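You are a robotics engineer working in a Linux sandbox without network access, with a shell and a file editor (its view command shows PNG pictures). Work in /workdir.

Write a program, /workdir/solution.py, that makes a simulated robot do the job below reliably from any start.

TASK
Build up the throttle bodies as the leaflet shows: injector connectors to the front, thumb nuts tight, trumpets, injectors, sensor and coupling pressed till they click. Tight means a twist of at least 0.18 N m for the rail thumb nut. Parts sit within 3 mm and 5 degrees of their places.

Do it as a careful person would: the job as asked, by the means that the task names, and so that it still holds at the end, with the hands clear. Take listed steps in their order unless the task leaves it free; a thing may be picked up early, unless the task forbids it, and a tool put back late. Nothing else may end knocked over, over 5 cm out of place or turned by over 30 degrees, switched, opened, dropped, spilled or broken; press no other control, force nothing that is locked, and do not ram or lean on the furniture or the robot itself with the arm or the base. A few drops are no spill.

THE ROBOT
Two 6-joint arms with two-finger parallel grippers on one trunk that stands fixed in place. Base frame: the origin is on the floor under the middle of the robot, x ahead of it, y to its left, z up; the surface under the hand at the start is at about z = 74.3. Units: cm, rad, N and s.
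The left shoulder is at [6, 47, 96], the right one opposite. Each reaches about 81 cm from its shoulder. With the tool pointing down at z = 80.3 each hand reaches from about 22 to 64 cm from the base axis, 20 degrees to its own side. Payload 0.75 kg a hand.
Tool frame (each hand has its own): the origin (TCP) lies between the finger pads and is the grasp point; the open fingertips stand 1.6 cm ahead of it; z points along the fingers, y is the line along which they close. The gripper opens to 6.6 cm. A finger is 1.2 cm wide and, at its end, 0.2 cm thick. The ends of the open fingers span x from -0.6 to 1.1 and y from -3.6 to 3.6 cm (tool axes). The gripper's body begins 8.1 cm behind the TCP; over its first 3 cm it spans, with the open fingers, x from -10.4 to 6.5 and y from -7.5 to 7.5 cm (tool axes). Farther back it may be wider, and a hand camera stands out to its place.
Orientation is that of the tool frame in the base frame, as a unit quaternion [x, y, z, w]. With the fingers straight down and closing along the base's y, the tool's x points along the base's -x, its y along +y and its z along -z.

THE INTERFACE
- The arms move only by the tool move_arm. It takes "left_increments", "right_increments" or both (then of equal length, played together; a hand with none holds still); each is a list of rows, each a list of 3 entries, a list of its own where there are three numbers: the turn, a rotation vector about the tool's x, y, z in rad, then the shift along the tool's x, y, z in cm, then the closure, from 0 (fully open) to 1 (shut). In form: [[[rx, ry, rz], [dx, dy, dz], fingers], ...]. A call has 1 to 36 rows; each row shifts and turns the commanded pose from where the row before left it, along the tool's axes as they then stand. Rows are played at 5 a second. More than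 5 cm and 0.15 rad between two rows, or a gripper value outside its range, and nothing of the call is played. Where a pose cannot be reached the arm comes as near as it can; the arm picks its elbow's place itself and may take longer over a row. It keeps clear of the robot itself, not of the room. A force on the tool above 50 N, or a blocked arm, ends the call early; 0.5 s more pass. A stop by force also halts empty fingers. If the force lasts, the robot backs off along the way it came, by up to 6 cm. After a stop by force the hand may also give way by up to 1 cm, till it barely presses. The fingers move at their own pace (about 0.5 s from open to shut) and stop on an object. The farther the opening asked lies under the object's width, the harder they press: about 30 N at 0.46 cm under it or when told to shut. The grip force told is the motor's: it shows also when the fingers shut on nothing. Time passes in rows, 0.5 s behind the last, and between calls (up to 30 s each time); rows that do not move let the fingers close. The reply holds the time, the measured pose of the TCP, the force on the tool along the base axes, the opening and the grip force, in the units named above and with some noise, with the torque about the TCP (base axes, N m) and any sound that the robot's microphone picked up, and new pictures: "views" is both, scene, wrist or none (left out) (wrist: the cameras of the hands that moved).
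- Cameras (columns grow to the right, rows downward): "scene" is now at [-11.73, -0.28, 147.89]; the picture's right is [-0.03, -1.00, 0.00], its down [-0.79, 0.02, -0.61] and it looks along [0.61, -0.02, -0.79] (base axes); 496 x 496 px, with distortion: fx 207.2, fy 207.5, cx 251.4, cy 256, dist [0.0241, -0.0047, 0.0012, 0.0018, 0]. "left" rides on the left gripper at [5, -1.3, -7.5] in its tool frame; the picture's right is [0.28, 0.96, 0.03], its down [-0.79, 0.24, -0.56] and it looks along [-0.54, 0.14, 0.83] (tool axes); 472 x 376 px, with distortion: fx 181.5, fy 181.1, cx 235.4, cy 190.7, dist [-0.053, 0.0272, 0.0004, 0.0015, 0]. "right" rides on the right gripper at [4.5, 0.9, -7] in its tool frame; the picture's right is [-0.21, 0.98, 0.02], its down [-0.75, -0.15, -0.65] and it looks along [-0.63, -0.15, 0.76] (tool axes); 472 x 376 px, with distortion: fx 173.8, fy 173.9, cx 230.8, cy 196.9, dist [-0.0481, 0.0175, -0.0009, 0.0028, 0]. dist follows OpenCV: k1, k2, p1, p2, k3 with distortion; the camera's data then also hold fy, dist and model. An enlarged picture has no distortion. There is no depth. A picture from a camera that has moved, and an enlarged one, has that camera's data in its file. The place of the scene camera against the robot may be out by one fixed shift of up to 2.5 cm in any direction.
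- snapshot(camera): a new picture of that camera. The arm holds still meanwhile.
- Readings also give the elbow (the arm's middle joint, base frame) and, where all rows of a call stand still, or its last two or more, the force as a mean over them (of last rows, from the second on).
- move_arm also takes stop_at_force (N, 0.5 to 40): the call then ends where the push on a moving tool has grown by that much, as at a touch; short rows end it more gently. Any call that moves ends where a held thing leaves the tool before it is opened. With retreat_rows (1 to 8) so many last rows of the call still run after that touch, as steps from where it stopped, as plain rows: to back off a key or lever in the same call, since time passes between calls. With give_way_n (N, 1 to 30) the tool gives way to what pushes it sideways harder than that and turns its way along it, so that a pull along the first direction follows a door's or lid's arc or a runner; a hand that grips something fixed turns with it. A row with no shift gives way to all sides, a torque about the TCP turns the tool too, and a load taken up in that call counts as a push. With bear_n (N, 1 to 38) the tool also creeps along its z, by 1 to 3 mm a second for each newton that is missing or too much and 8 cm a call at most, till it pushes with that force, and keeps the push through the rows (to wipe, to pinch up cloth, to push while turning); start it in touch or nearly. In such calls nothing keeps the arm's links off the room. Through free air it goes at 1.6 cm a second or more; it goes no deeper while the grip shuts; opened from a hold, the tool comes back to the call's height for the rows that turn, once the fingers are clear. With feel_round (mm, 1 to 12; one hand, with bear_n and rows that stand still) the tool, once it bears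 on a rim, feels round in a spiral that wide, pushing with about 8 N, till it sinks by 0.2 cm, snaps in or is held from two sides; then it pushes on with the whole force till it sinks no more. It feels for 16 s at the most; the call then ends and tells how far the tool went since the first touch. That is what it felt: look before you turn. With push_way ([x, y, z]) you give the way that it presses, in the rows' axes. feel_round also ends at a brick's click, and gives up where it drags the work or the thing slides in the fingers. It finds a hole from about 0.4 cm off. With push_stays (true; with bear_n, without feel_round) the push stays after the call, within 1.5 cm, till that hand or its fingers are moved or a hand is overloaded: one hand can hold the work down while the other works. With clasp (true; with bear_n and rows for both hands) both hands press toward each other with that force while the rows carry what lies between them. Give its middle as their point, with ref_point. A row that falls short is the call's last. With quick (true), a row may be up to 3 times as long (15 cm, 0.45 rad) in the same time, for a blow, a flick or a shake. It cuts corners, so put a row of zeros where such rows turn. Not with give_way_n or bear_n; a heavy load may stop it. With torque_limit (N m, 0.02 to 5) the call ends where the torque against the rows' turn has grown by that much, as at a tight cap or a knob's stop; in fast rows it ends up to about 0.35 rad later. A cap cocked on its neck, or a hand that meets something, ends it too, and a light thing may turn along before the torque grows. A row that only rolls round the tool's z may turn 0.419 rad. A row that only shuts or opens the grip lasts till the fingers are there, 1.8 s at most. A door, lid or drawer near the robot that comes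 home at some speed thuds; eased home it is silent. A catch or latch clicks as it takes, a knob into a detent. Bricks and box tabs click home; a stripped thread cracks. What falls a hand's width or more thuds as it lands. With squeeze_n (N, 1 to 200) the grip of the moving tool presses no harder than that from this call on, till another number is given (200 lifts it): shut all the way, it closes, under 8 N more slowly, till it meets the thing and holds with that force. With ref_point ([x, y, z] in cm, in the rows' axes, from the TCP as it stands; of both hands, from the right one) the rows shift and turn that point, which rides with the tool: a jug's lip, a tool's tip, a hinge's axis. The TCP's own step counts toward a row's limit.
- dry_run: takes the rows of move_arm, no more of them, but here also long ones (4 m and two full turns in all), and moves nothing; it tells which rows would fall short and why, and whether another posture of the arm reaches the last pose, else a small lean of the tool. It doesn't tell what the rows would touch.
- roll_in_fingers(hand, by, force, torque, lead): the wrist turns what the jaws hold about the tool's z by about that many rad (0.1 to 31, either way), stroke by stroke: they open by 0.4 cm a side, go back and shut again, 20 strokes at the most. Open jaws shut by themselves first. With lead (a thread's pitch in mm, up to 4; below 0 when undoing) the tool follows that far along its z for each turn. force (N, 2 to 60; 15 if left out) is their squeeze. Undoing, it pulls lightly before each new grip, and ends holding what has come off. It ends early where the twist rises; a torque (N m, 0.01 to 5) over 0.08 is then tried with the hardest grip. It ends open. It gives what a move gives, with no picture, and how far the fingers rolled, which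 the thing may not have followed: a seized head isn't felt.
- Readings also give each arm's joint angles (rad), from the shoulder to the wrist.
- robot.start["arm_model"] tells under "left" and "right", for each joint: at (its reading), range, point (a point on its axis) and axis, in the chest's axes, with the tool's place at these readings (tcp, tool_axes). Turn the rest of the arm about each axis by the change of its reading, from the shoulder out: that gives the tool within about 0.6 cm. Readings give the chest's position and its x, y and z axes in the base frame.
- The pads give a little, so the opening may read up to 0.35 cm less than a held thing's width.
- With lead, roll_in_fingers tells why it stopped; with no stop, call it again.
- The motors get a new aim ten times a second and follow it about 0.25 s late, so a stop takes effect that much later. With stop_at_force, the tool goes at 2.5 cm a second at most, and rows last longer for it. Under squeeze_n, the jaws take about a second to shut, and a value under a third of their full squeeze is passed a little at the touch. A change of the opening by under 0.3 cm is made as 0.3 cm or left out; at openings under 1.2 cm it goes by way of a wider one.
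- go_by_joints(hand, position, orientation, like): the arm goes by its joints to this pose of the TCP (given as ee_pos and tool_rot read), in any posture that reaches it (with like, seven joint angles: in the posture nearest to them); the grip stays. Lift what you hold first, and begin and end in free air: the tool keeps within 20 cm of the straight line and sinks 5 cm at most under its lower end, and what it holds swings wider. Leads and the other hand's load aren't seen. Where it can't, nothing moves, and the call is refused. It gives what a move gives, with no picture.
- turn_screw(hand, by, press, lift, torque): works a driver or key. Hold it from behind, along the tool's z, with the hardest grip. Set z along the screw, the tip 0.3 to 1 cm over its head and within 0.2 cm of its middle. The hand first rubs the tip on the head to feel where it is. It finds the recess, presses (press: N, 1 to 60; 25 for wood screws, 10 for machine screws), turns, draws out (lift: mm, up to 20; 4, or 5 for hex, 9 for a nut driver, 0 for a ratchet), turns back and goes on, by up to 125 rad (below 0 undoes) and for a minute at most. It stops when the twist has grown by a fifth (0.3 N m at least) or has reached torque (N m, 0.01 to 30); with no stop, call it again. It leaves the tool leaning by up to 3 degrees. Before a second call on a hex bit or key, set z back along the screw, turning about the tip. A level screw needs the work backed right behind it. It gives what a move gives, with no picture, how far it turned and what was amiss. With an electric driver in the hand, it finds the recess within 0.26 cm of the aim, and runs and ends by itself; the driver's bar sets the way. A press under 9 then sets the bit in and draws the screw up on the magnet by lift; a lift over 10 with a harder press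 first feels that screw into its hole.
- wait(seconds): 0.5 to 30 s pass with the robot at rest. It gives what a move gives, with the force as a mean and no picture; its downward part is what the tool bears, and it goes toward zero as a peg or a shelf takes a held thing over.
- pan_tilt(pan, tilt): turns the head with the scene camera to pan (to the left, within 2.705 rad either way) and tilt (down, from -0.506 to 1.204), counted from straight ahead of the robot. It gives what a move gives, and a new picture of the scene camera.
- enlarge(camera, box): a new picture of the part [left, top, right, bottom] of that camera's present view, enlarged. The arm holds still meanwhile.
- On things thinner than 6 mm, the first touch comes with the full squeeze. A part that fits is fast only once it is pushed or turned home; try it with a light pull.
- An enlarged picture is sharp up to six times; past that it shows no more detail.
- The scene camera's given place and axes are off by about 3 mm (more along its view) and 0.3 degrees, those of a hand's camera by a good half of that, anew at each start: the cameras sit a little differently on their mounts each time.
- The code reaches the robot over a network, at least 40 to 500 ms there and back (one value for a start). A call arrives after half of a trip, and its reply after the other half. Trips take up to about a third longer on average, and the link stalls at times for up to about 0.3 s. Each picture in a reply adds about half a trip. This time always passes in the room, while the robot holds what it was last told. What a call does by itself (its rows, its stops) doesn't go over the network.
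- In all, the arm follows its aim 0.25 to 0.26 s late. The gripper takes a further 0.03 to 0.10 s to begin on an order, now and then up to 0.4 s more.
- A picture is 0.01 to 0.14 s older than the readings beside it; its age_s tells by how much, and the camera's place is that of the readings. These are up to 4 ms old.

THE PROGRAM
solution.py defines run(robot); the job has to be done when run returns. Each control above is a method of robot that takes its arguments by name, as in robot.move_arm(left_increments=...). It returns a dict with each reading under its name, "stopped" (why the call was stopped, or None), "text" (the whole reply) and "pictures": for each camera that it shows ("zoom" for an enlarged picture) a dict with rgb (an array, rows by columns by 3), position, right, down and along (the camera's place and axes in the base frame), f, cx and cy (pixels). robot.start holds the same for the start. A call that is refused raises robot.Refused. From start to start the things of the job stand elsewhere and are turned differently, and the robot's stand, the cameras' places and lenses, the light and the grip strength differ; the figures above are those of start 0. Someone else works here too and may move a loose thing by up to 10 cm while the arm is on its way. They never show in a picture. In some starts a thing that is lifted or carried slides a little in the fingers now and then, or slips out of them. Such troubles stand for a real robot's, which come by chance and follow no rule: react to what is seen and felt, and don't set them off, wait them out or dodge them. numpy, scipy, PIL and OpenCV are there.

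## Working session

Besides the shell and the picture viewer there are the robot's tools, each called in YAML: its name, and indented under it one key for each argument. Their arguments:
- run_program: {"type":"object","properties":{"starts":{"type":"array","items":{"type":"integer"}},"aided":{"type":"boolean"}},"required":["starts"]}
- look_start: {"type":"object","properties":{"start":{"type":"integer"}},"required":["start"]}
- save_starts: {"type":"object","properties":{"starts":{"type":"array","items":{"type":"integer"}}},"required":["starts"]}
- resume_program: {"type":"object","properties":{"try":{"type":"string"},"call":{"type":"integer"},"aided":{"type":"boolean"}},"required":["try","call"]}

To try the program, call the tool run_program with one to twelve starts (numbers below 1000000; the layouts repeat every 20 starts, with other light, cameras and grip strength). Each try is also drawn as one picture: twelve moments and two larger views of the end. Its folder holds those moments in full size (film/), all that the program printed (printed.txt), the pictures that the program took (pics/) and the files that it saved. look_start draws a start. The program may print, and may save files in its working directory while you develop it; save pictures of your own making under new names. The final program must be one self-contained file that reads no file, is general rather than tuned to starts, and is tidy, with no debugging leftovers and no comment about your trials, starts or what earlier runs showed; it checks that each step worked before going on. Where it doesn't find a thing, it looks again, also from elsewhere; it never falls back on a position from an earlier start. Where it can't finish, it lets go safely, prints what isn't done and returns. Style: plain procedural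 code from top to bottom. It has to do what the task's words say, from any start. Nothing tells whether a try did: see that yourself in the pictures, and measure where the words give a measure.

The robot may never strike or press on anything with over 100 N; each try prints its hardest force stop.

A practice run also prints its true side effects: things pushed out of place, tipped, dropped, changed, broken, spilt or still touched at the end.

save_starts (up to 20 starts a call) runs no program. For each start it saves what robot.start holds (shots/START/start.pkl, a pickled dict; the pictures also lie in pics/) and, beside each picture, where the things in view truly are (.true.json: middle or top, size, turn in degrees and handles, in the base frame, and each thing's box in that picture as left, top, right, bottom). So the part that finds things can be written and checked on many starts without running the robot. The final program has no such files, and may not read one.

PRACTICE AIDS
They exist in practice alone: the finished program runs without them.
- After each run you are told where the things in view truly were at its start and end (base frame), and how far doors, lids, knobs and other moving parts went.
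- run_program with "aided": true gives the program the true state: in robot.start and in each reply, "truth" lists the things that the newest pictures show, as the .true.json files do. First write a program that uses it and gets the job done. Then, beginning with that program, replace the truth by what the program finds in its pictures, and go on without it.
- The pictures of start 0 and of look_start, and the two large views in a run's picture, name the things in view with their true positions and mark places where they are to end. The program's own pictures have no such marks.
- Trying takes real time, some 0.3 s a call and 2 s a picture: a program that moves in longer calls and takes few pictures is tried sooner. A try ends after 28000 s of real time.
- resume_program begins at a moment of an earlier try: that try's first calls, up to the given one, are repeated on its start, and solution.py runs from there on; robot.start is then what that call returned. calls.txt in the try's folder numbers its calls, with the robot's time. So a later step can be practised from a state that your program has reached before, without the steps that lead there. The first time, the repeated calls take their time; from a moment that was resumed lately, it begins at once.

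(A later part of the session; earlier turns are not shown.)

View /workdir/tmp/a.png

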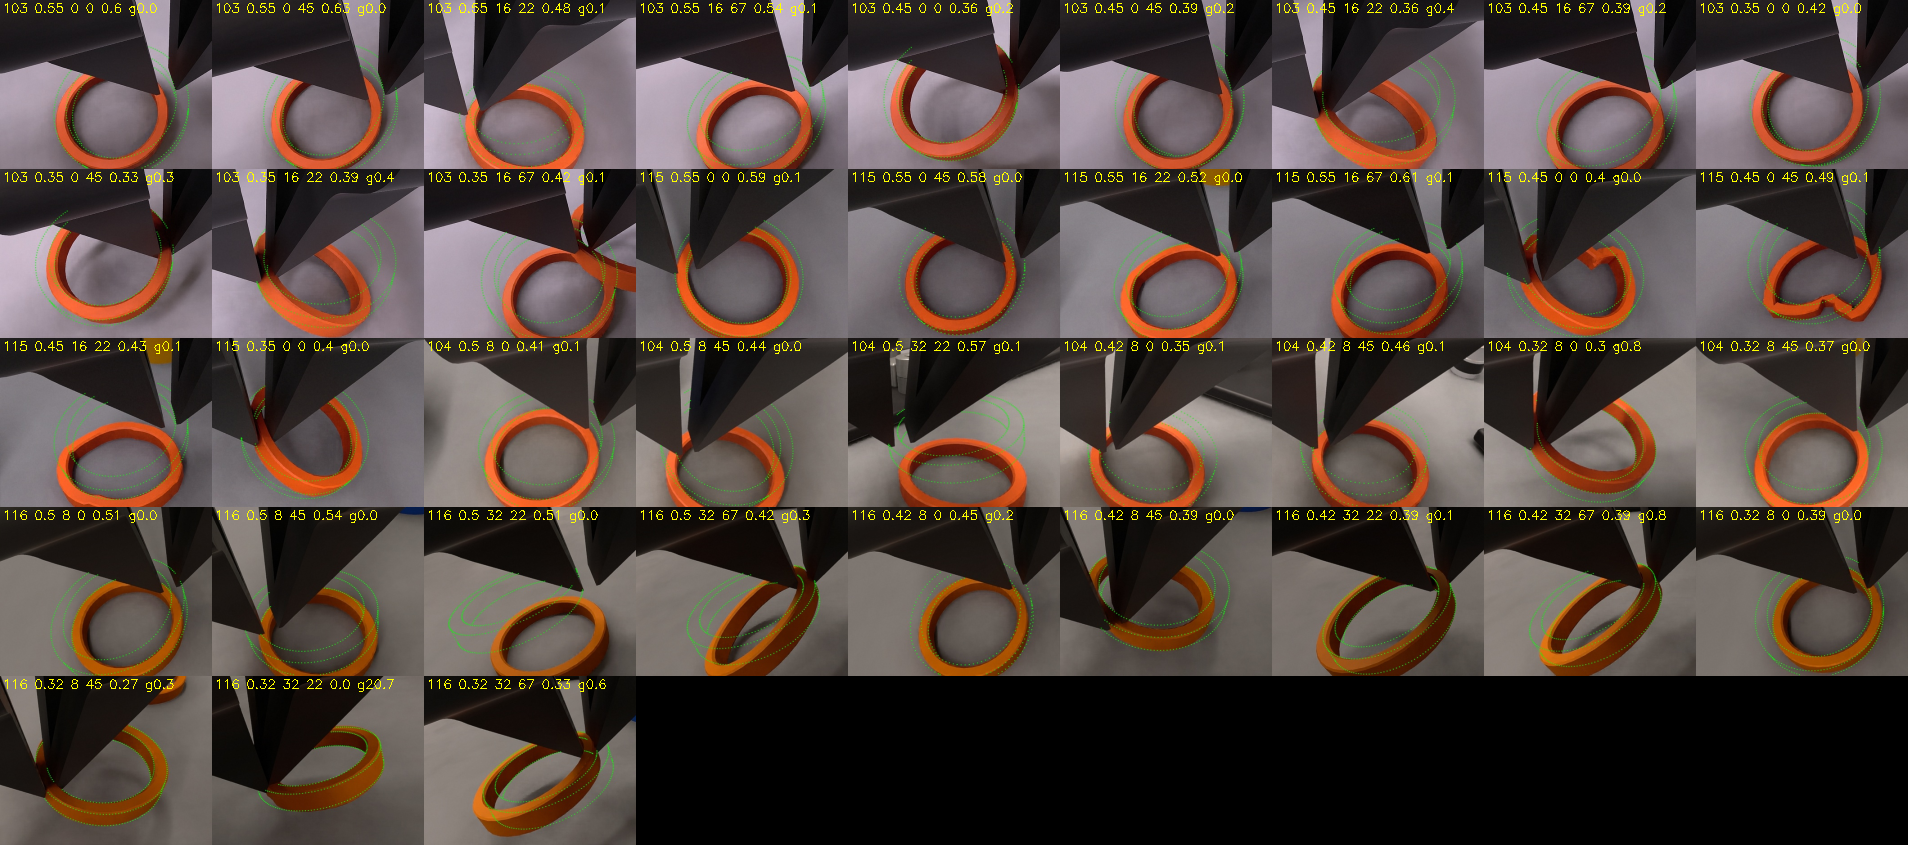

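```bash
cd /workdir && wc -l src/*.py && cat src/g_plan.py src/h_handle.py
```

```text
   74 src/a_geometry.py
  150 src/b_shapes.py
  215 src/c_vision.py
  277 src/d_arms.py
  116 src/e_calibrate.py
  186 src/f_survey.py
  164 src/g_plan.py
  140 src/h_handle.py
  187 src/i_fit.py
  139 src/j_run.py
 1648 total
# ---------------------------------------------------------------- planning

# Per part: the height at which it is gripped; how far the fingertips reach past that; its width there; the opening
# that clears it; how far above its seat it first meets the bank; and below what height it has entered.
PARTS = {
    'sensor': Record(grip=2.4, bite=0.7, width=2.2, opening=3.4, entry=1.2, entered=0.8),
    'injector': Record(grip=4.9, bite=0.5, width=0.9, opening=2.4, entry=1.2, entered=0.8),
    'rail': Record(grip=1.1, bite=0.8, width=2.0, opening=3.2, entry=3.6, entered=0.6),
    'nut': Record(grip=1.0, bite=0.55, width=2.55, opening=3.8, entry=1.6, entered=1.25),
    'coupling': Record(grip=1.5, bite=0.7, width=1.8, opening=3.0, entry=1.2, entered=1.0),
    'ring': Record(grip=0.4, bite=0.25, width=0.2, opening=1.8, entry=0, entered=2.2),
    'short trumpet': Record(grip=3.85, bite=1.0, width=5.5, opening=6.6, entry=1.0, entered=0.7),
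    'long trumpet': Record(grip=6.05, bite=1.0, width=5.5, opening=6.6, entry=1.0, entered=0.7),
}
RING_DROP = 2.1


def hand_shape(gap):
    """The hand behind its fingers' ends, roughly."""
    key = 'hand', round(gap, 1)
    if key not in job.shapes:
        blocks = [box((-2.6, 2.8), (side * (gap / 2 + 0.3), side * (gap / 2 + 2.3)), (-8, -3), 'k') for side in (1, -1)]
        blocks += [box((-3, 3), (-7.5, 7.5), (-10, -8.1), 'k'), box((-10.4, -3), (-2.6, 2.6), (-12, -8.1), 'k'),
                   box((3.3, 7), (-3, 3), (-10, -6.8), 'k'), box((-3, 3), (-3, 3), (-23, -10), 'k')]
        job.shapes[key] = make_shape([], blocks, mesh=2.0)
    return job.shapes[key]


def surroundings(*left_out):
    """A search tree of the skins of all things but these."""
    return cKDTree(np.vstack([apply(thing.pose, shape_of(thing.kind).cloud) for thing in job.things
                              if not any(thing is other for other in left_out)]))


def distance(tree, points, limit=2.5):
    return min(limit, tree.query(points, distance_upper_bound=limit)[0].min())


def clearance(hand, pose, gap, tree, load=None):
    """How much room the hand has to spare: to the things, the table and the robot's deck."""
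    fingers, body = apply(pose, finger_shape(round(gap, 1)).cloud[::5]), apply(pose, hand_shape(gap).cloud)
    if load is not None:
        fingers = np.vstack([fingers, apply(pose, load)])
    deck = np.vstack([fingers, body]) - SHOULDERS[hand] - job.errors[hand][10:13] - (13.5, 0, -12)
    return min(distance(tree, fingers), distance(tree, body, 3.3) - 0.8, body[:, 2].min() - job.table - 0.6,
               np.maximum(deck[:, 0], deck[:, 2]).min() - 0.8)


def raised(hand, pose, height):
    """The pose so much higher, and drawn in if the arm would not reach that."""
    wrist = apply(pose, (0, 0, -HAND_LENGTH)) + height * UP - SHOULDERS[hand] - job.errors[hand][10:13]
    excess = norm(wrist[:2]) - np.sqrt(max((STRETCH + 0.4) ** 2 - wrist[2] ** 2, 0))
    return shift(*-max(excess, 0) * unit(wrist[:2]), height) @ pose


def travel(hand, pose):
    """Takes the hand and its load to a pose, over whatever lies between."""
    arm, start = job.arms[hand], tool_pose(hand)
    tree, gap = surroundings(arm.load), max(finger_gap(hand), OPEN * (1 - arm.closure))
    load = apply(inverse(arm.grasp), shape_of(arm.load.kind).cloud[::8]) if arm.load else None
    room = min([2.0] + [clearance(hand, end, gap, tree, load) - 0.2 for end in (start, pose)])
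    for top in pose[2, 3] + np.arange(2, 24, 3):
        rise, fall = ([joints_for(hand, raised(hand, end, height))
                       for height in np.linspace(0, max(top - end[2, 3], 0), int(max(top - end[2, 3], 0) / 2.5 + 1.9))]
                      for end in (start, pose))
        count = int(max(abs(fall[-1] - rise[-1]) * (20, 20, 16, 10, 10, 9))) + 2
        path = rise[1:] + list(np.linspace(rise[-1], fall[-1], count)[1:]) + fall[-2::-1]
        if all(clearance(hand, true_pose(hand, joints, job.errors[hand]), gap, tree, load) > room for joints in path):
            break
    follow(hand, np.clip(path, LOWEST - 0.1, HIGHEST + 0.02), pace=4.5)
    if arm.load:
        arm.load.pose = held_pose(hand)


def park(hand):
    if norm(step_of(inverse(rest_pose(hand)) @ tool_pose(hand))[:3]) > 4:
        travel(hand, rest_pose(hand))


def grasps(part):
    """Ways to hold a part, as tool poses in its frame. The rail may be taken askew, as it rolls into the pads."""
    data, up = PARTS[part.kind], part.pose[2, :3]
    if part.kind == 'rail':
        turns = [turn(x=skew * DEG - np.arctan2(up[1], up[2])) @ turn(z=way)
                 for skew, way in product((0, 12, -12, 22, -22, 30, -30), (0, np.pi))]
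    elif abs(up[2]) < 0.7:
        turns = [turn(z=bearing(up)) @ turn(y=np.pi / 2) @ turn(z=way) for way in (0, np.pi)]
    else:
        turns = [turn(x=np.pi * (up[2] < 0)) @ turn(z=way * DEG) for way in range(0, 360, 15)]
    asides = {'rail': ((-2.2, 0), (2.2, 0)), 'ring': ((0, -2.28), (0, 2.28))}.get(part.kind, ((0, 0),))
    foot = apply(part.pose, shape_of(part.kind).cloud)[:, 2].min()
    tips = FINGERTIP + np.array(list(product((-0.5, 0.5), (-data.opening / 2, data.opening / 2), [0])))
    for aside, axes, lean in product(asides, turns, range(-16, 57, 8)):
        grasp = (shift(z=data.grip * job.scale) @ axes @ shift(*np.array(aside) * job.scale) @ pointing(0, lean * DEG)
                 @ shift(*(data.bite * UP - FINGERTIP)))
        yield shift(*up * max(0, foot + 0.15 - apply(part.pose @ grasp, tips)[:, 2].min())) @ grasp


def posture_cost(hand, pose, gap, tree, known):
    """How awkward a tool pose is; infinite where the arm cannot take it."""
    key = hand, gap, (pose.round(2) + 0.0).tobytes()
    if key not in known:
        known[key] = np.inf
        if pose[2, 2] < -0.45 and reachable(hand, pose) and reachable(hand, shift(z=3) @ pose):
            room = clearance(hand, pose, gap, tree)
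            if room > 0.25:
                span = norm(apply(pose, (0, 0, -HAND_LENGTH)) - SHOULDERS[hand] - job.errors[hand][10:13])
                known[key] = (0.6 / min(room, 1.5) ** 2 + max(0, span - 56) / 4 + (joints_for(hand, pose)[5] / 5) ** 2
                              + 5.5 * (1 + pose[2, 2]) + 0.15 * (pose[2, 0] > 0.05) + 8 * abs(pose[2, 1]))
    return known[key]


def plan(part, goals):
    """The cheapest hand and grasp that take a part to one of these (pose, cost) goals; the cost may be infinite."""
    tree, known, opening = surroundings(part), {}, PARTS[part.kind].opening
    best = Record(part=part, cost=np.inf)
    options = [(posture_cost(hand, part.pose @ grasp, opening, tree, known), hand, grasp)
               for hand, grasp in product(HANDS, grasps(part))]
    for (cost, hand, grasp), (goal, extra) in product(sorted(options, key=lambda option: option[0]), goals):
        if cost + extra + 0.3 < best.cost:
            total = cost + extra + posture_cost(hand, goal @ grasp, opening - 0.4, tree, known)
            if total < best.cost:
                best = Record(part=part, hand=hand, grasp=grasp, cost=total)
    return best


def best_goal(hand, goals):
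    """The goal that a hand's load is most easily taken to, or None."""
    arm, tree = job.arms[hand], surroundings(job.arms[hand].load)
    costs = [extra + posture_cost(hand, shift(z=0.3) @ goal @ arm.grasp, finger_gap(hand), tree, {})
             for goal, extra in goals]
    return goals[np.argmin(costs)][0] if min(costs, default=np.inf) < np.inf else None


def seat_goals(kind, seat):
    """The poses in which a part may be set on its seat. An injector that faces wrongly has to be set again."""
    spins = {'rail': (0, 180)}.get(kind, range(0, 360, 30))
    seat = job.bank.pose @ seat @ shift(z=RING_DROP * job.scale * (kind == 'ring'))
    return [(seat @ turn(z=spin * DEG), 6 * (kind == 'injector' and spin != 0)) for spin in spins]


def free_goals(part, swept):
    """Free places on the table near a part: upright if that can be, else lying so that the next grasp can right it."""
    rests = [pose for pose in resting_poses(part.kind, job.table) if pose[2, 2] < 0.9 or part.kind not in PEGS]
    rests = [max(rests, key=lambda pose: pose[2, 2]), min(rests, key=lambda pose: abs(pose[2, 2]))]
    tree, lane, goals = surroundings(part), cKDTree(swept), []
    ground = cKDTree(tree.data[::3, :2])
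    for rest in rests[:1 if part.pose[2, 2] > 0.7 else 2]:
        lying, some = rest[2, 2] < 0.9, []
        if lying and abs(part.pose[2, 2]) < 0.7:
            rest = rest @ turn(z=bearing(rest[2]) - bearing(part.pose[2]))
        for x, y, spin in product(range(27, 60, 4), range(-58, 59, 4), range(0, 360, 30)):
            pose, hand = shift(x, y) @ turn(z=spin * DEG) @ rest, HANDS[y < 0]
            outline, reach = apply(pose, shape_of(part.kind).cloud[::60])[:, :2], norm(SHOULDERS[hand][:2] - (x, y))
            if 28 < reach < 56 and distance(ground, outline, 4) > 3.5 and distance(lane, outline, 6) > 5:
                cost = norm(centre_of(part)[:2] - (x, y)) / 30 + ((reach - 43) / 20) ** 2
                if lying:
                    righting = shift(x, y, job.table + 1.5) @ pointing(bearing(-pose[:, 2]), 48 * DEG)
                    cost += 8 + min(6, posture_cost(hand, righting, PARTS[part.kind].opening, tree, {}))
                some.append((pose, cost))
        goals += sorted(some, key=lambda goal: goal[1])[:60]
    return goals




# ---------------------------------------------------------------- handling

def see_load(hand):
    """Fits the held part afresh, since it may have slid in the fingers."""
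    arm, tool = job.arms[hand], tool_pose(hand)
    part, part.pose = arm.load, held_pose(hand)
    spread = [0.3, 0.2, 0.3, 0.2, 0.2, 0.03] if part.kind == 'ring' else [0.25, 0.1, 0.25, 0.015, 0.1, 0.05]
    pose, score = match(close_up(hand, part), part.kind, [part.pose], 0.7, spread, tool[:3, :3])
    if score < SURE - 0.07:
        raise Trouble(f'the {part.kind} is not in the fingers as it should be')
    part.pose, arm.grasp = pose, inverse(pose) @ tool


def see_rail(hand):
    """The hand's camera looks along the held rail, so the head's tells where it is lengthwise against the bank."""
    arm, tool = job.arms[hand], tool_pose(hand)
    across = close_up('scene', job.bank)
    seen, _ = match(across, 'bank', [level(job.bank.pose)], 1.0, [0.5, 0.5, 0.1, 0.002, 0.002, 0.05])
    across.pose = job.bank.pose @ inverse(seen) @ across.pose
    pose, _, _ = fit([screen(across, arm.load), close_up(hand, arm.load)], shape_of('rail'), arm.load.pose,
                     [1, 0.1, 0.2, 0.015, 0.06, 0.03], tool[:3, :3], reaches=(14, 12, 10, 8, 6, 4, 3, 2, 2))
    arm.load.pose, arm.grasp = pose, inverse(pose) @ tool


def see_loose(hand, part):
    """Fits a loose part afresh from close by, and makes sure that it lies on the face that it was thought to."""
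    was = part.pose[2, 2]
    others = [shift(*centre_of(part)[:2]) @ pose for pose in resting_poses(part.kind, job.table)
              if abs(pose[2, 2] - was) > 0.5]
    part.pose, score = match(close_up(hand, part, 1.2), part.kind, [part.pose] + others, 1.5,
                             [0.8, 0.8, 0.3, 0.01, 0.01, 0.15])
    if score < SURE:
        forget(part)
        raise Trouble(f'the {part.kind} is not where it was')
    if abs(part.pose[2, 2] - was) > 0.5:
        raise Trouble(f'the {part.kind} lies on another face')


def pick(part, hand, grasp):
    """Takes a part: looks at it from above, grips it, lifts it and checks that it came along."""
    arm, data = job.arms[hand], PARTS[part.kind]
    park(HANDS[hand == 'left'])
    arm.closure = 1 - max(data.opening, 4.5) / OPEN
    back = unit(UP - (part.pose @ grasp)[:3, 2])
    travel(hand, backed_off(hand, part.pose @ grasp, 5 * back))
    see_loose(hand, part)
    arm.closure = 1 - data.opening / OPEN
    settle(hand, shift(*3 * back) @ part.pose @ grasp, within=0.3, slack=0.6)
    settle(hand, shift(*(data.bite + 0.7) * back) @ part.pose @ grasp, within=0.2, slack=0.3)
    settle(hand, part.pose @ grasp, within=0.15)
    if part.kind == 'ring':
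        lower(hand, part.pose, grasp)
        relax(hand)
        set_fingers(hand, data.width + 0.45)
    elif touching(hand):
        relax(hand)
    set_fingers(hand, data.width if part.kind == 'ring' else 0)
    if abs(finger_gap(hand) + 0.15 - data.width * job.scale) > 0.5:
        raise Trouble(f'the fingers missed the {part.kind}')
    if part.kind == 'rail':
        skew = wrapped(4 * np.arctan2(grasp[2, 1], grasp[1, 1])) / 4
        part.pose = shift(z=0.7 * abs(skew)) @ part.pose @ nudge(np.r_[0, 0, 0, skew, 0, 0], job.scale * UP)
    arm.load, arm.grasp, part.seat = part, inverse(part.pose) @ tool_pose(hand), None
    creep(hand, shift(z=max(2.5, data.entry + 1)) @ tool_pose(hand))
    see_load(hand)


def lower(hand, goal, grasp):
    """Lowers a frame that rides with the tool toward a pose until it bears on something; gives its height there."""
    heights = [np.inf, np.inf]
    while True:
        heights.append((tool_pose(hand) @ inverse(grasp) - goal)[2, 3])
        if heights[-3] - heights[-1] < 0.12 or heights[-1] < -0.6 or touching(hand):
            return heights[-1]
        creep(hand, shift(z=heights[-1] - 0.35) @ goal @ grasp, inverse(grasp)[:3, 3])


def press(hand, point, most=42):
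    """Pushes straight down, harder and harder, until something clicks or the fingers slide."""
    rest, height = job.arms[hand].aim, tool_pose(hand)[2, 3]
    push = -jacobian(hand, read_joints(hand), point)[2] / 100 / STIFFNESS
    for force in range(3, most + 1, 3):
        if job.fastened or norm(job.reply[hand + '_contact_force']) > 44 or tool_pose(hand)[2, 3] < height - 1.5:
            break
        command(hand, [rest + force * push] * 3)
    command(hand, [rest] * 2)


def draw_off(hand, gap):
    """Takes the strain off the arm, opens the fingers and draws them away."""
    relax(hand)
    job.arms[hand].load = None
    set_fingers(hand, gap)
    creep(hand, shift(*3.5 * unit(UP - tool_pose(hand)[:3, 2])) @ tool_pose(hand))


def put_down(hand, goals):
    """Sets the load down on the table."""
    arm, goal = job.arms[hand], best_goal(hand, goals)
    if goal is None:
        goal = shift(z=job.table - apply(arm.load.pose, shape_of(arm.load.kind).cloud)[:, 2].min()) @ arm.load.pose
    travel(hand, backed_off(hand, goal @ arm.grasp, 2.5 * UP))
    settle(hand, shift(z=1) @ goal @ arm.grasp, within=0.3, slack=0.3)
    lower(hand, goal, arm.grasp)
    arm.load.pose = goal
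    draw_off(hand, PARTS[arm.load.kind].opening)


def insert(hand, seat):
    """Sets the load into or onto a seat on the bank and lets go; sensor and coupling are pressed home at once."""
    arm, part = job.arms[hand], job.arms[hand].load
    data = PARTS[part.kind]
    entry = data.entry * job.scale
    for attempt in range(5):
        above = backed_off(hand, job.bank.pose @ seat @ arm.grasp, (entry + 2) * UP)
        (glide if attempt else travel)(hand, above)
        part.pose = held_pose(hand)
        see_bank(hand)
        see_load(hand)
        if part.kind == 'rail':
            see_rail(hand)
        goal, foot = job.bank.pose @ seat, inverse(arm.grasp)[:3, 3]
        change = step_of(backed_off(hand, goal @ arm.grasp, (entry + 2) * UP) @ inverse(above))
        if norm(change[3:5]) > (1.5 + attempt) * DEG:
            continue
        settle(hand, shift(z=entry + 0.5) @ goal @ arm.grasp, foot, within=0.07, slack=0.2)
        entered = lower(hand, goal, arm.grasp) < data.entered * job.scale
        if entered and part.kind in ('sensor', 'coupling'):
            press(hand, foot)
            entered = job.fastened or (held_pose(hand) - goal)[2, 3] < 0.7
        if entered or job.fastened:
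            part.pose = held_pose(hand)
            part.seat = seat if job.fastened else inverse(job.bank.pose) @ part.pose
            return draw_off(hand, data.opening)
        creep(hand, shift(z=entry + 1.2) @ goal @ arm.grasp)
    raise Trouble(f'the {part.kind} does not go onto its seat')
```

```bash
cd /workdir && cat src/i_fit.py src/j_run.py
```

```text
# ---------------------------------------------------------------- work on mounted parts

# Per part: the height above its foot at which the fingertips work on it, and their opening on the way there.
HOLDS = {'sensor': (3.55, 2.6), 'injector': (4.35, 2.4), 'rail': (4, 3), 'nut': (0.9, 3.8), 'coupling': (2.55, 2.4),
         'ring': (2.6, 2.4), 'short trumpet': (4.0, 4.2), 'long trumpet': (6.2, 4.2)}


def inspect(part, seat):
    """Holds the handier hand over a mounted part and sees how it sits; gives that hand and how it is to point."""
    (height, gap), spot, tree = HOLDS[part.kind], (job.bank.pose @ seat)[:3, 3], surroundings(part)
    tips = shift(*spot + height * job.scale * UP)
    options = [(hand, pointing(bearing(spot - SHOULDERS[hand]), lean * DEG, spin * DEG) @ shift(*-FINGERTIP))
               for hand, lean, spin in product(HANDS, range(0, 41, 8), (0, -40, 40, -80, 80))]
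    costs = [posture_cost(hand, tips @ axes, gap, tree, {}) + 20 * (1 + axes[2, 2]) + norm(spot - SHOULDERS[hand]) / 99
             for hand, axes in options]
    if min(costs) == np.inf:
        raise Trouble(f'no hand reaches the {part.kind}')
    hand, axes = options[np.argmin(costs)]
    park(HANDS[hand == 'left'])
    job.arms[hand].closure = 1 - 5.5 / OPEN
    travel(hand, backed_off(hand, tips @ axes, 4.5 * UP))
    see_bank(hand)
    loose = 5 if part.kind == 'ring' else 1
    guesses = [part.pose] + [frame(part.pose[:3, :3], apply(job.bank.pose @ seat, rise * UP)) for rise in (0, 1.5)]
    pose, score = match(close_up(hand, part, 1.2), part.kind, guesses, 0.6,
                        [0.07 * loose, 0.07 * loose, 0.7, 0.04 * loose, 0.04 * loose, 0.15])
    if score > SURE - 0.07:
        part.pose, part.seat = pose, inverse(job.bank.pose) @ pose
    elif not job.fastened:
        forget(part)
        raise Trouble(f'the {part.kind} is not on its seat')
    return hand, axes


def push_home(hand, axes, part, seat):
    """Presses a part home by its stem, or a trumpet by its bell. An injector is first turned to face the front."""
    arm, (height, gap), bell = job.arms[hand], HOLDS[part.kind], 'trumpet' in part.kind
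    tips = shift(*apply(part.pose, height * job.scale * UP))
    arm.closure = 1 - gap * job.scale / OPEN
    settle(hand, shift(z=0.5 if bell else 1.5) @ tips @ axes, within=0.1, slack=0.3)
    if bell:
        lower(hand, shift(z=-1) @ tips, axes)
    else:
        settle(hand, tips @ axes, within=0.1)
        set_fingers(hand, 0)
    if part.kind == 'injector':
        arm.load, arm.grasp = part, inverse(part.pose) @ tool_pose(hand)
        for _ in range(4):
            see_load(hand)
            error = bearing((inverse(job.bank.pose @ seat) @ part.pose)[:, 0])
            if abs(error) < 1.2 * DEG:
                break
            roll(hand, error)
    press(hand, FINGERTIP)
    draw_off(hand, gap - bell)


def ease_ring(hand, axes, ring, seat):
    """Frees a ring that hangs on its neck: spreads it from within, then pushes it down on both sides."""
    neck = shift(*apply(job.bank.pose @ seat, 1.7 * job.scale * UP))
    offset = centre_of(ring) - neck[:3, 3] + 2 * ring.pose[:3, 2]
    axes = turn(z=wrapped(2 * (bearing(offset) - bearing(axes[:, 1]))) / 2) @ axes
    job.arms[hand].closure = 1 - 1.3 / OPEN
    glide(hand, backed_off(hand, neck @ axes, 3 * UP))
    settle(hand, shift(z=1) @ neck @ axes, within=0.1, slack=0.3)
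    settle(hand, shift(z=0.15) @ neck @ axes, within=0.1)
    set_fingers(hand, 3.9 * job.scale)
    set_fingers(hand, 3.0)
    creep(hand, shift(z=1.5) @ neck @ axes)
    set_fingers(hand, 4.5 * job.scale)
    settle(hand, shift(z=1) @ neck @ axes, within=0.08, slack=0.3)
    lower(hand, shift(z=-0.6) @ neck, axes)
    draw_off(hand, 5.5)


def tighten(hand, seat):
    """Runs a nut down its stud stroke by stroke, and tells whether the twist has risen to well over 0.18 N m."""
    spot = apply(job.bank.pose @ seat, HOLDS['nut'][0] * UP)
    pose = shift(*spot) @ pointing(bearing(spot - SHOULDERS[hand]), 0, -2.5) @ shift(z=-FINGERTIP[2])
    if not reachable(hand, pose):
        raise Trouble('no hand reaches the nut from straight above')
    job.arms[hand].closure = 1 - HOLDS['nut'][1] / OPEN
    follow(hand, [joints_for(hand, backed_off(hand, pose, 3.5 * UP))])
    settle(hand, shift(z=2.2) @ pose, np.zeros(3), within=0.15, slack=0.3)
    settle(hand, pose, np.zeros(3), within=0.1)
    running, gain = [], 0.0
    for _ in range(14):
        set_fingers(hand, 0)
        try:
            roll(hand, 2.2 - read_joints(hand)[5], step=0.25, torque_limit=0.12)
            running.append(twist(hand))
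        except Trouble:
            if 'torque' not in str(job.reply['stopped']):
                raise
            for _ in range(12):
                gain = max(gain, twist(hand) - np.median(running[:5] or [0.07]))
                if gain > 0.28 or read_joints(hand)[5] > HIGHEST[5] - 0.1:
                    break
                roll(hand, 0.05)
            roll(hand, -0.04)
        set_fingers(hand, HOLDS['nut'][1])
        if gain > 0.28:
            break
        roll(hand, -2.5 - read_joints(hand)[5])
    glide(hand, shift(z=4) @ tool_pose(hand))
    anchor(hand)
    return gain > 0.2


# ---------------------------------------------------------------- drawing the bank within reach

WORK_SPOT = (35, 0)


def bank_path(delay):
    """Poses from the bank's place to the work spot; with a delay it comes forward before it goes aside and turns."""
    step = step_of(shift(*WORK_SPOT, job.table) @ turn(z=-np.pi / 2) @ inverse(job.bank.pose), job.bank.pose[:3, 3])
    count = int((norm(step[:3]) + 12 * abs(step[5])) * (1 + delay / 2) / 0.8) + 2
    return [nudge(step * np.r_[share, [share ** (1 + delay)] * 5], job.bank.pose[:3, 3]) @ job.bank.pose
            for share in np.linspace(0, 1, count)]


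def swept_by(path):
    """The points of the table that the bank's plate passes over."""
    plate = np.array(list(product(np.linspace(-15, 15, 31), np.linspace(-6, 6, 13), [0]))) * job.scale
    return np.vstack([apply(pose, plate)[:, :2] for pose in path])


def post_grips(hand, path, *left_out):
    """The tool poses in which a hand holds its post of the bank all along a path, closing along the pull; or None."""
    post = np.array([-np.sign(SHOULDERS[hand][1]) * STUD_X[0], RAIL_Y, 5.4]) * job.scale
    tree, best = surroundings(*left_out), (np.inf, None)
    first, pull = bearing(apply(path[0], post) - SHOULDERS[hand]), unit(apply(path[-1], post) - apply(path[0], post))
    for offset, lean in product(range(-90, 91, 10), range(0, 57, 8)):
        axes = pointing(first + offset * DEG, lean * DEG)
        poses = [shift(*apply(pose, post)) @ axes @ shift(x=-0.2) for pose in path]
        cost = posture_cost(hand, poses[0], 3.4, tree, {}) + 4 - 4 * (axes[:3, 1] @ pull) ** 2 - 3 * axes[2, 2]
        if cost < best[0] and all(reachable(hand, pose) for pose in poses):
            best = cost, poses
    return best[1]


def slide_bank(delay):
    """Slides the bank over the table by its two posts."""
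    grasps_of = {hand: inverse(job.bank.pose) @ post_grips(hand, bank_path(delay))[0] for hand in HANDS}
    for hand, grasp in grasps_of.items():
        job.arms[hand].closure = 1 - 3.4 / OPEN
        travel(hand, backed_off(hand, job.bank.pose @ grasp, 4 * UP))
        see_bank(hand)
        settle(hand, job.bank.pose @ grasp, within=0.12, slack=0.4)
        set_fingers(hand, 0)
        if abs(finger_gap(hand) - 1.3) > 0.4:
            raise Trouble("the fingers missed the bank's post")
    move_bank(level(job.bank.pose))
    path, rows = bank_path(delay), {}
    for hand in HANDS:
        tool = tool_pose(hand)
        poses = [frame(tool[:3, :3], (pose @ inverse(path[0]) @ tool)[:3, 3]) for pose in path[1:]]
        rows[hand] = rows_for(hand, aims_for(hand, [joints_for(hand, pose) for pose in poses]), 4)
    play(rows)
    relax(*HANDS)
    left, right = (tool_pose(hand)[:2, 3] for hand in HANDS)
    move_bank(shift(*(left + right) / 2, job.table) @ turn(z=bearing(right - left)) @ shift(y=-RAIL_Y * job.scale))
    for hand in HANDS:
        set_fingers(hand, 3.8)
        glide(hand, shift(z=7) @ tool_pose(hand))


def slide_plan():
    """A way to slide the bank past the rack: its delay, the points swept and the parts that lie in the way."""
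    loose = loose_parts()
    for delay in (0, 1, 3):
        path = bank_path(delay)
        lane, end = cKDTree(swept_by(path[3:])), cKDTree(swept_by(path[-1:]))
        grips = {hand: post_grips(hand, path) or post_grips(hand, path, *loose) for hand in HANDS}
        blockers = []
        for thing in loose + things_of('rack'):
            cloud = apply(thing.pose, shape_of(thing.kind).cloud[::10])
            tree = cKDTree(cloud)
            room = min((clearance(hand, pose, 3.8, tree) for hand in HANDS for pose in (grips[hand] or [])[::3]), default=9)
            if room < 0.5 or distance(lane, cloud[:, :2]) < 1.2 or distance(end, cloud[:, :2], 4) < 3.5:
                blockers.append(thing)
        if all(grips.values()) and all(thing.kind != 'rack' for thing in blockers):
            return delay, swept_by(path), blockers
    raise Trouble('the bank cannot be drawn nearer')


# ---------------------------------------------------------------- the job

STEPS = ([('sensor', (*SENSOR_XY, 2.4))] + [('injector', (x, RAIL_Y, 2.4)) for x in BODY_X]
         + [('rail', (0, RAIL_Y, 6.8))] + [('nut', (x, RAIL_Y, 8.8)) for x in STUD_X[::-1]]
         + [('coupling', (0, RAIL_Y, 8.8))] + [('ring', (x, BODY_Y, 6.3)) for x in BODY_X[::-1]]
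         + [(size + ' trumpet', (x, BODY_Y, 7.0)) for size, x in zip(('short', 'long', 'short'), BODY_X[::-1])])


def holder():
    return next((hand for hand in HANDS if job.arms[hand].load), None)


def set_aside(part, swept):
    """Takes a part to a free place off some points; if it is hemmed in, the neighbour on the robot's side instead."""
    if not holder():
        best = plan(part, free_goals(part, swept))
        others = [thing for thing in loose_parts() if thing is not part]
        if best.cost == np.inf and others:
            place = centre_of(part)[:2]
            lane = place + np.arange(20)[:, None] * unit(SHOULDERS[HANDS[int(place[1] < 0)]][:2] - place)
            part, swept = min(others, key=lambda thing: norm(centre_of(thing)[:2] - lane[6])), np.vstack([swept, lane])
            best = plan(part, free_goals(part, swept))
        if best.cost == np.inf:
            raise Trouble(f'no hand gets hold of the {part.kind}')
        pick(best.part, best.hand, best.grasp)
    put_down(holder(), free_goals(job.arms[holder()].load, swept))


def bring_bank():
    """One round of drawing the bank to where both hands reach all its seats; tells whether it stands there."""
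    survey(PARTS)
    if len(bank_path(0)) < 6:
        return True
    delay, swept, blockers = slide_plan()
    if blockers or holder():
        set_aside(max(blockers, key=lambda part: shape_of(part.kind).centre[2], default=None), swept)
    else:
        slide_bank(delay)
    return False


def bring_part(parts, seat):
    """Brings the handiest of some parts to a seat, or to a better place on the table if no grasp serves for both."""
    kind, goal = parts[0].kind, None
    if not holder():
        best = min((plan(part, seat_goals(kind, seat)) for part in parts), key=lambda option: option.cost)
        if best.cost < np.inf:
            pick(best.part, best.hand, best.grasp)
    if holder() and job.arms[holder()].load.kind == kind:
        goal = best_goal(holder(), seat_goals(kind, seat))
    if goal is None:
        set_aside(parts[0], swept_by([job.bank.pose]))
    else:
        insert(holder(), inverse(job.bank.pose) @ goal)


def mount(kind, seat):
    """One round of work on a seat; tells whether its part is home."""
    part = next((part for part in things_of(kind) if part.seat is not None and norm((part.seat - seat)[:2, 3]) < 3), None)
    if part is None:
        survey([kind])
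        parts = [part for part in things_of(kind) if part.seat is None]
        if not parts:
            raise Trouble(f'no {kind} is to be found')
        bring_part(parts, seat)
        return False
    if job.fastened and kind != 'injector':
        return True
    hand, axes = inspect(part, seat)
    height, tilt = (part.seat - seat)[2, 3], np.arccos(min(part.seat[2, 2], 1))
    spin = abs(bearing(part.seat[:, 0])) if kind == 'injector' else 0
    if kind == 'ring':
        if height < 0.45 and tilt < 5 * DEG:
            return True
        ease_ring(hand, axes, part, seat)
    elif not job.fastened and (height > PARTS[kind].entered + 0.2 or tilt > 12 * DEG or spin > 25 * DEG):
        bring_part([part], seat)
    elif kind == 'nut':
        return tighten(hand, seat)
    elif kind == 'rail' or job.fastened and spin < 3 * DEG:
        return True
    else:
        push_home(hand, axes, part, seat)
    return False


def recover(hand):
    """After a mishap: lets go of whatever is not safely held, and takes the hand up into free air."""
    arm = job.arms[hand]
    if tool_pose(hand)[2, 3] > job.table + 24 and arm.load is None:
        return anchor(hand)
    relax(hand)
    if arm.load and arm.load.seat is None:
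        try:
            see_load(hand)
        except Trouble:
            if finger_gap(hand) > 0.5:
                put_down(hand, free_goals(arm.load, swept_by([job.bank.pose])))
            else:
                forget(arm.load)
            arm.load = None
    else:
        arm.load = None
        set_fingers(hand, finger_gap(hand) + 1.5)
    glide(hand, raised(hand, tool_pose(hand), np.clip(job.table + 18 - tool_pose(hand)[2, 3], 1, 8)))
    anchor(hand)


def persist(step, *arguments):
    """Repeats a round of work until it is done, recovering from mishaps; tells whether it got done."""
    for _ in range(14):
        try:
            if step(*arguments):
                return True
        except (Trouble, job.robot.Refused) as trouble:
            print(f'Trying again: {trouble}')
            for hand, _ in product(HANDS, range(1)):
                try:
                    recover(hand)
                except (Trouble, job.robot.Refused) as trouble:
                    print(f'While recovering: {trouble}')
    return False


def prepare(robot):
    set_up(robot)
    job.bank = Record(kind='bank', pose=find_bank(table_views()), seat=np.eye(4))
    job.things.append(job.bank)
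    calibrate()


def build(kind, place):
    seat, job.fastened = shift(*np.array(place) * job.scale), False
    if not persist(mount, kind, seat):
        return False
    for part in things_of(kind):
        if part.seat is not None and norm((part.seat - seat)[:2, 3]) < 3:
            part.seat = seat
    return True
```

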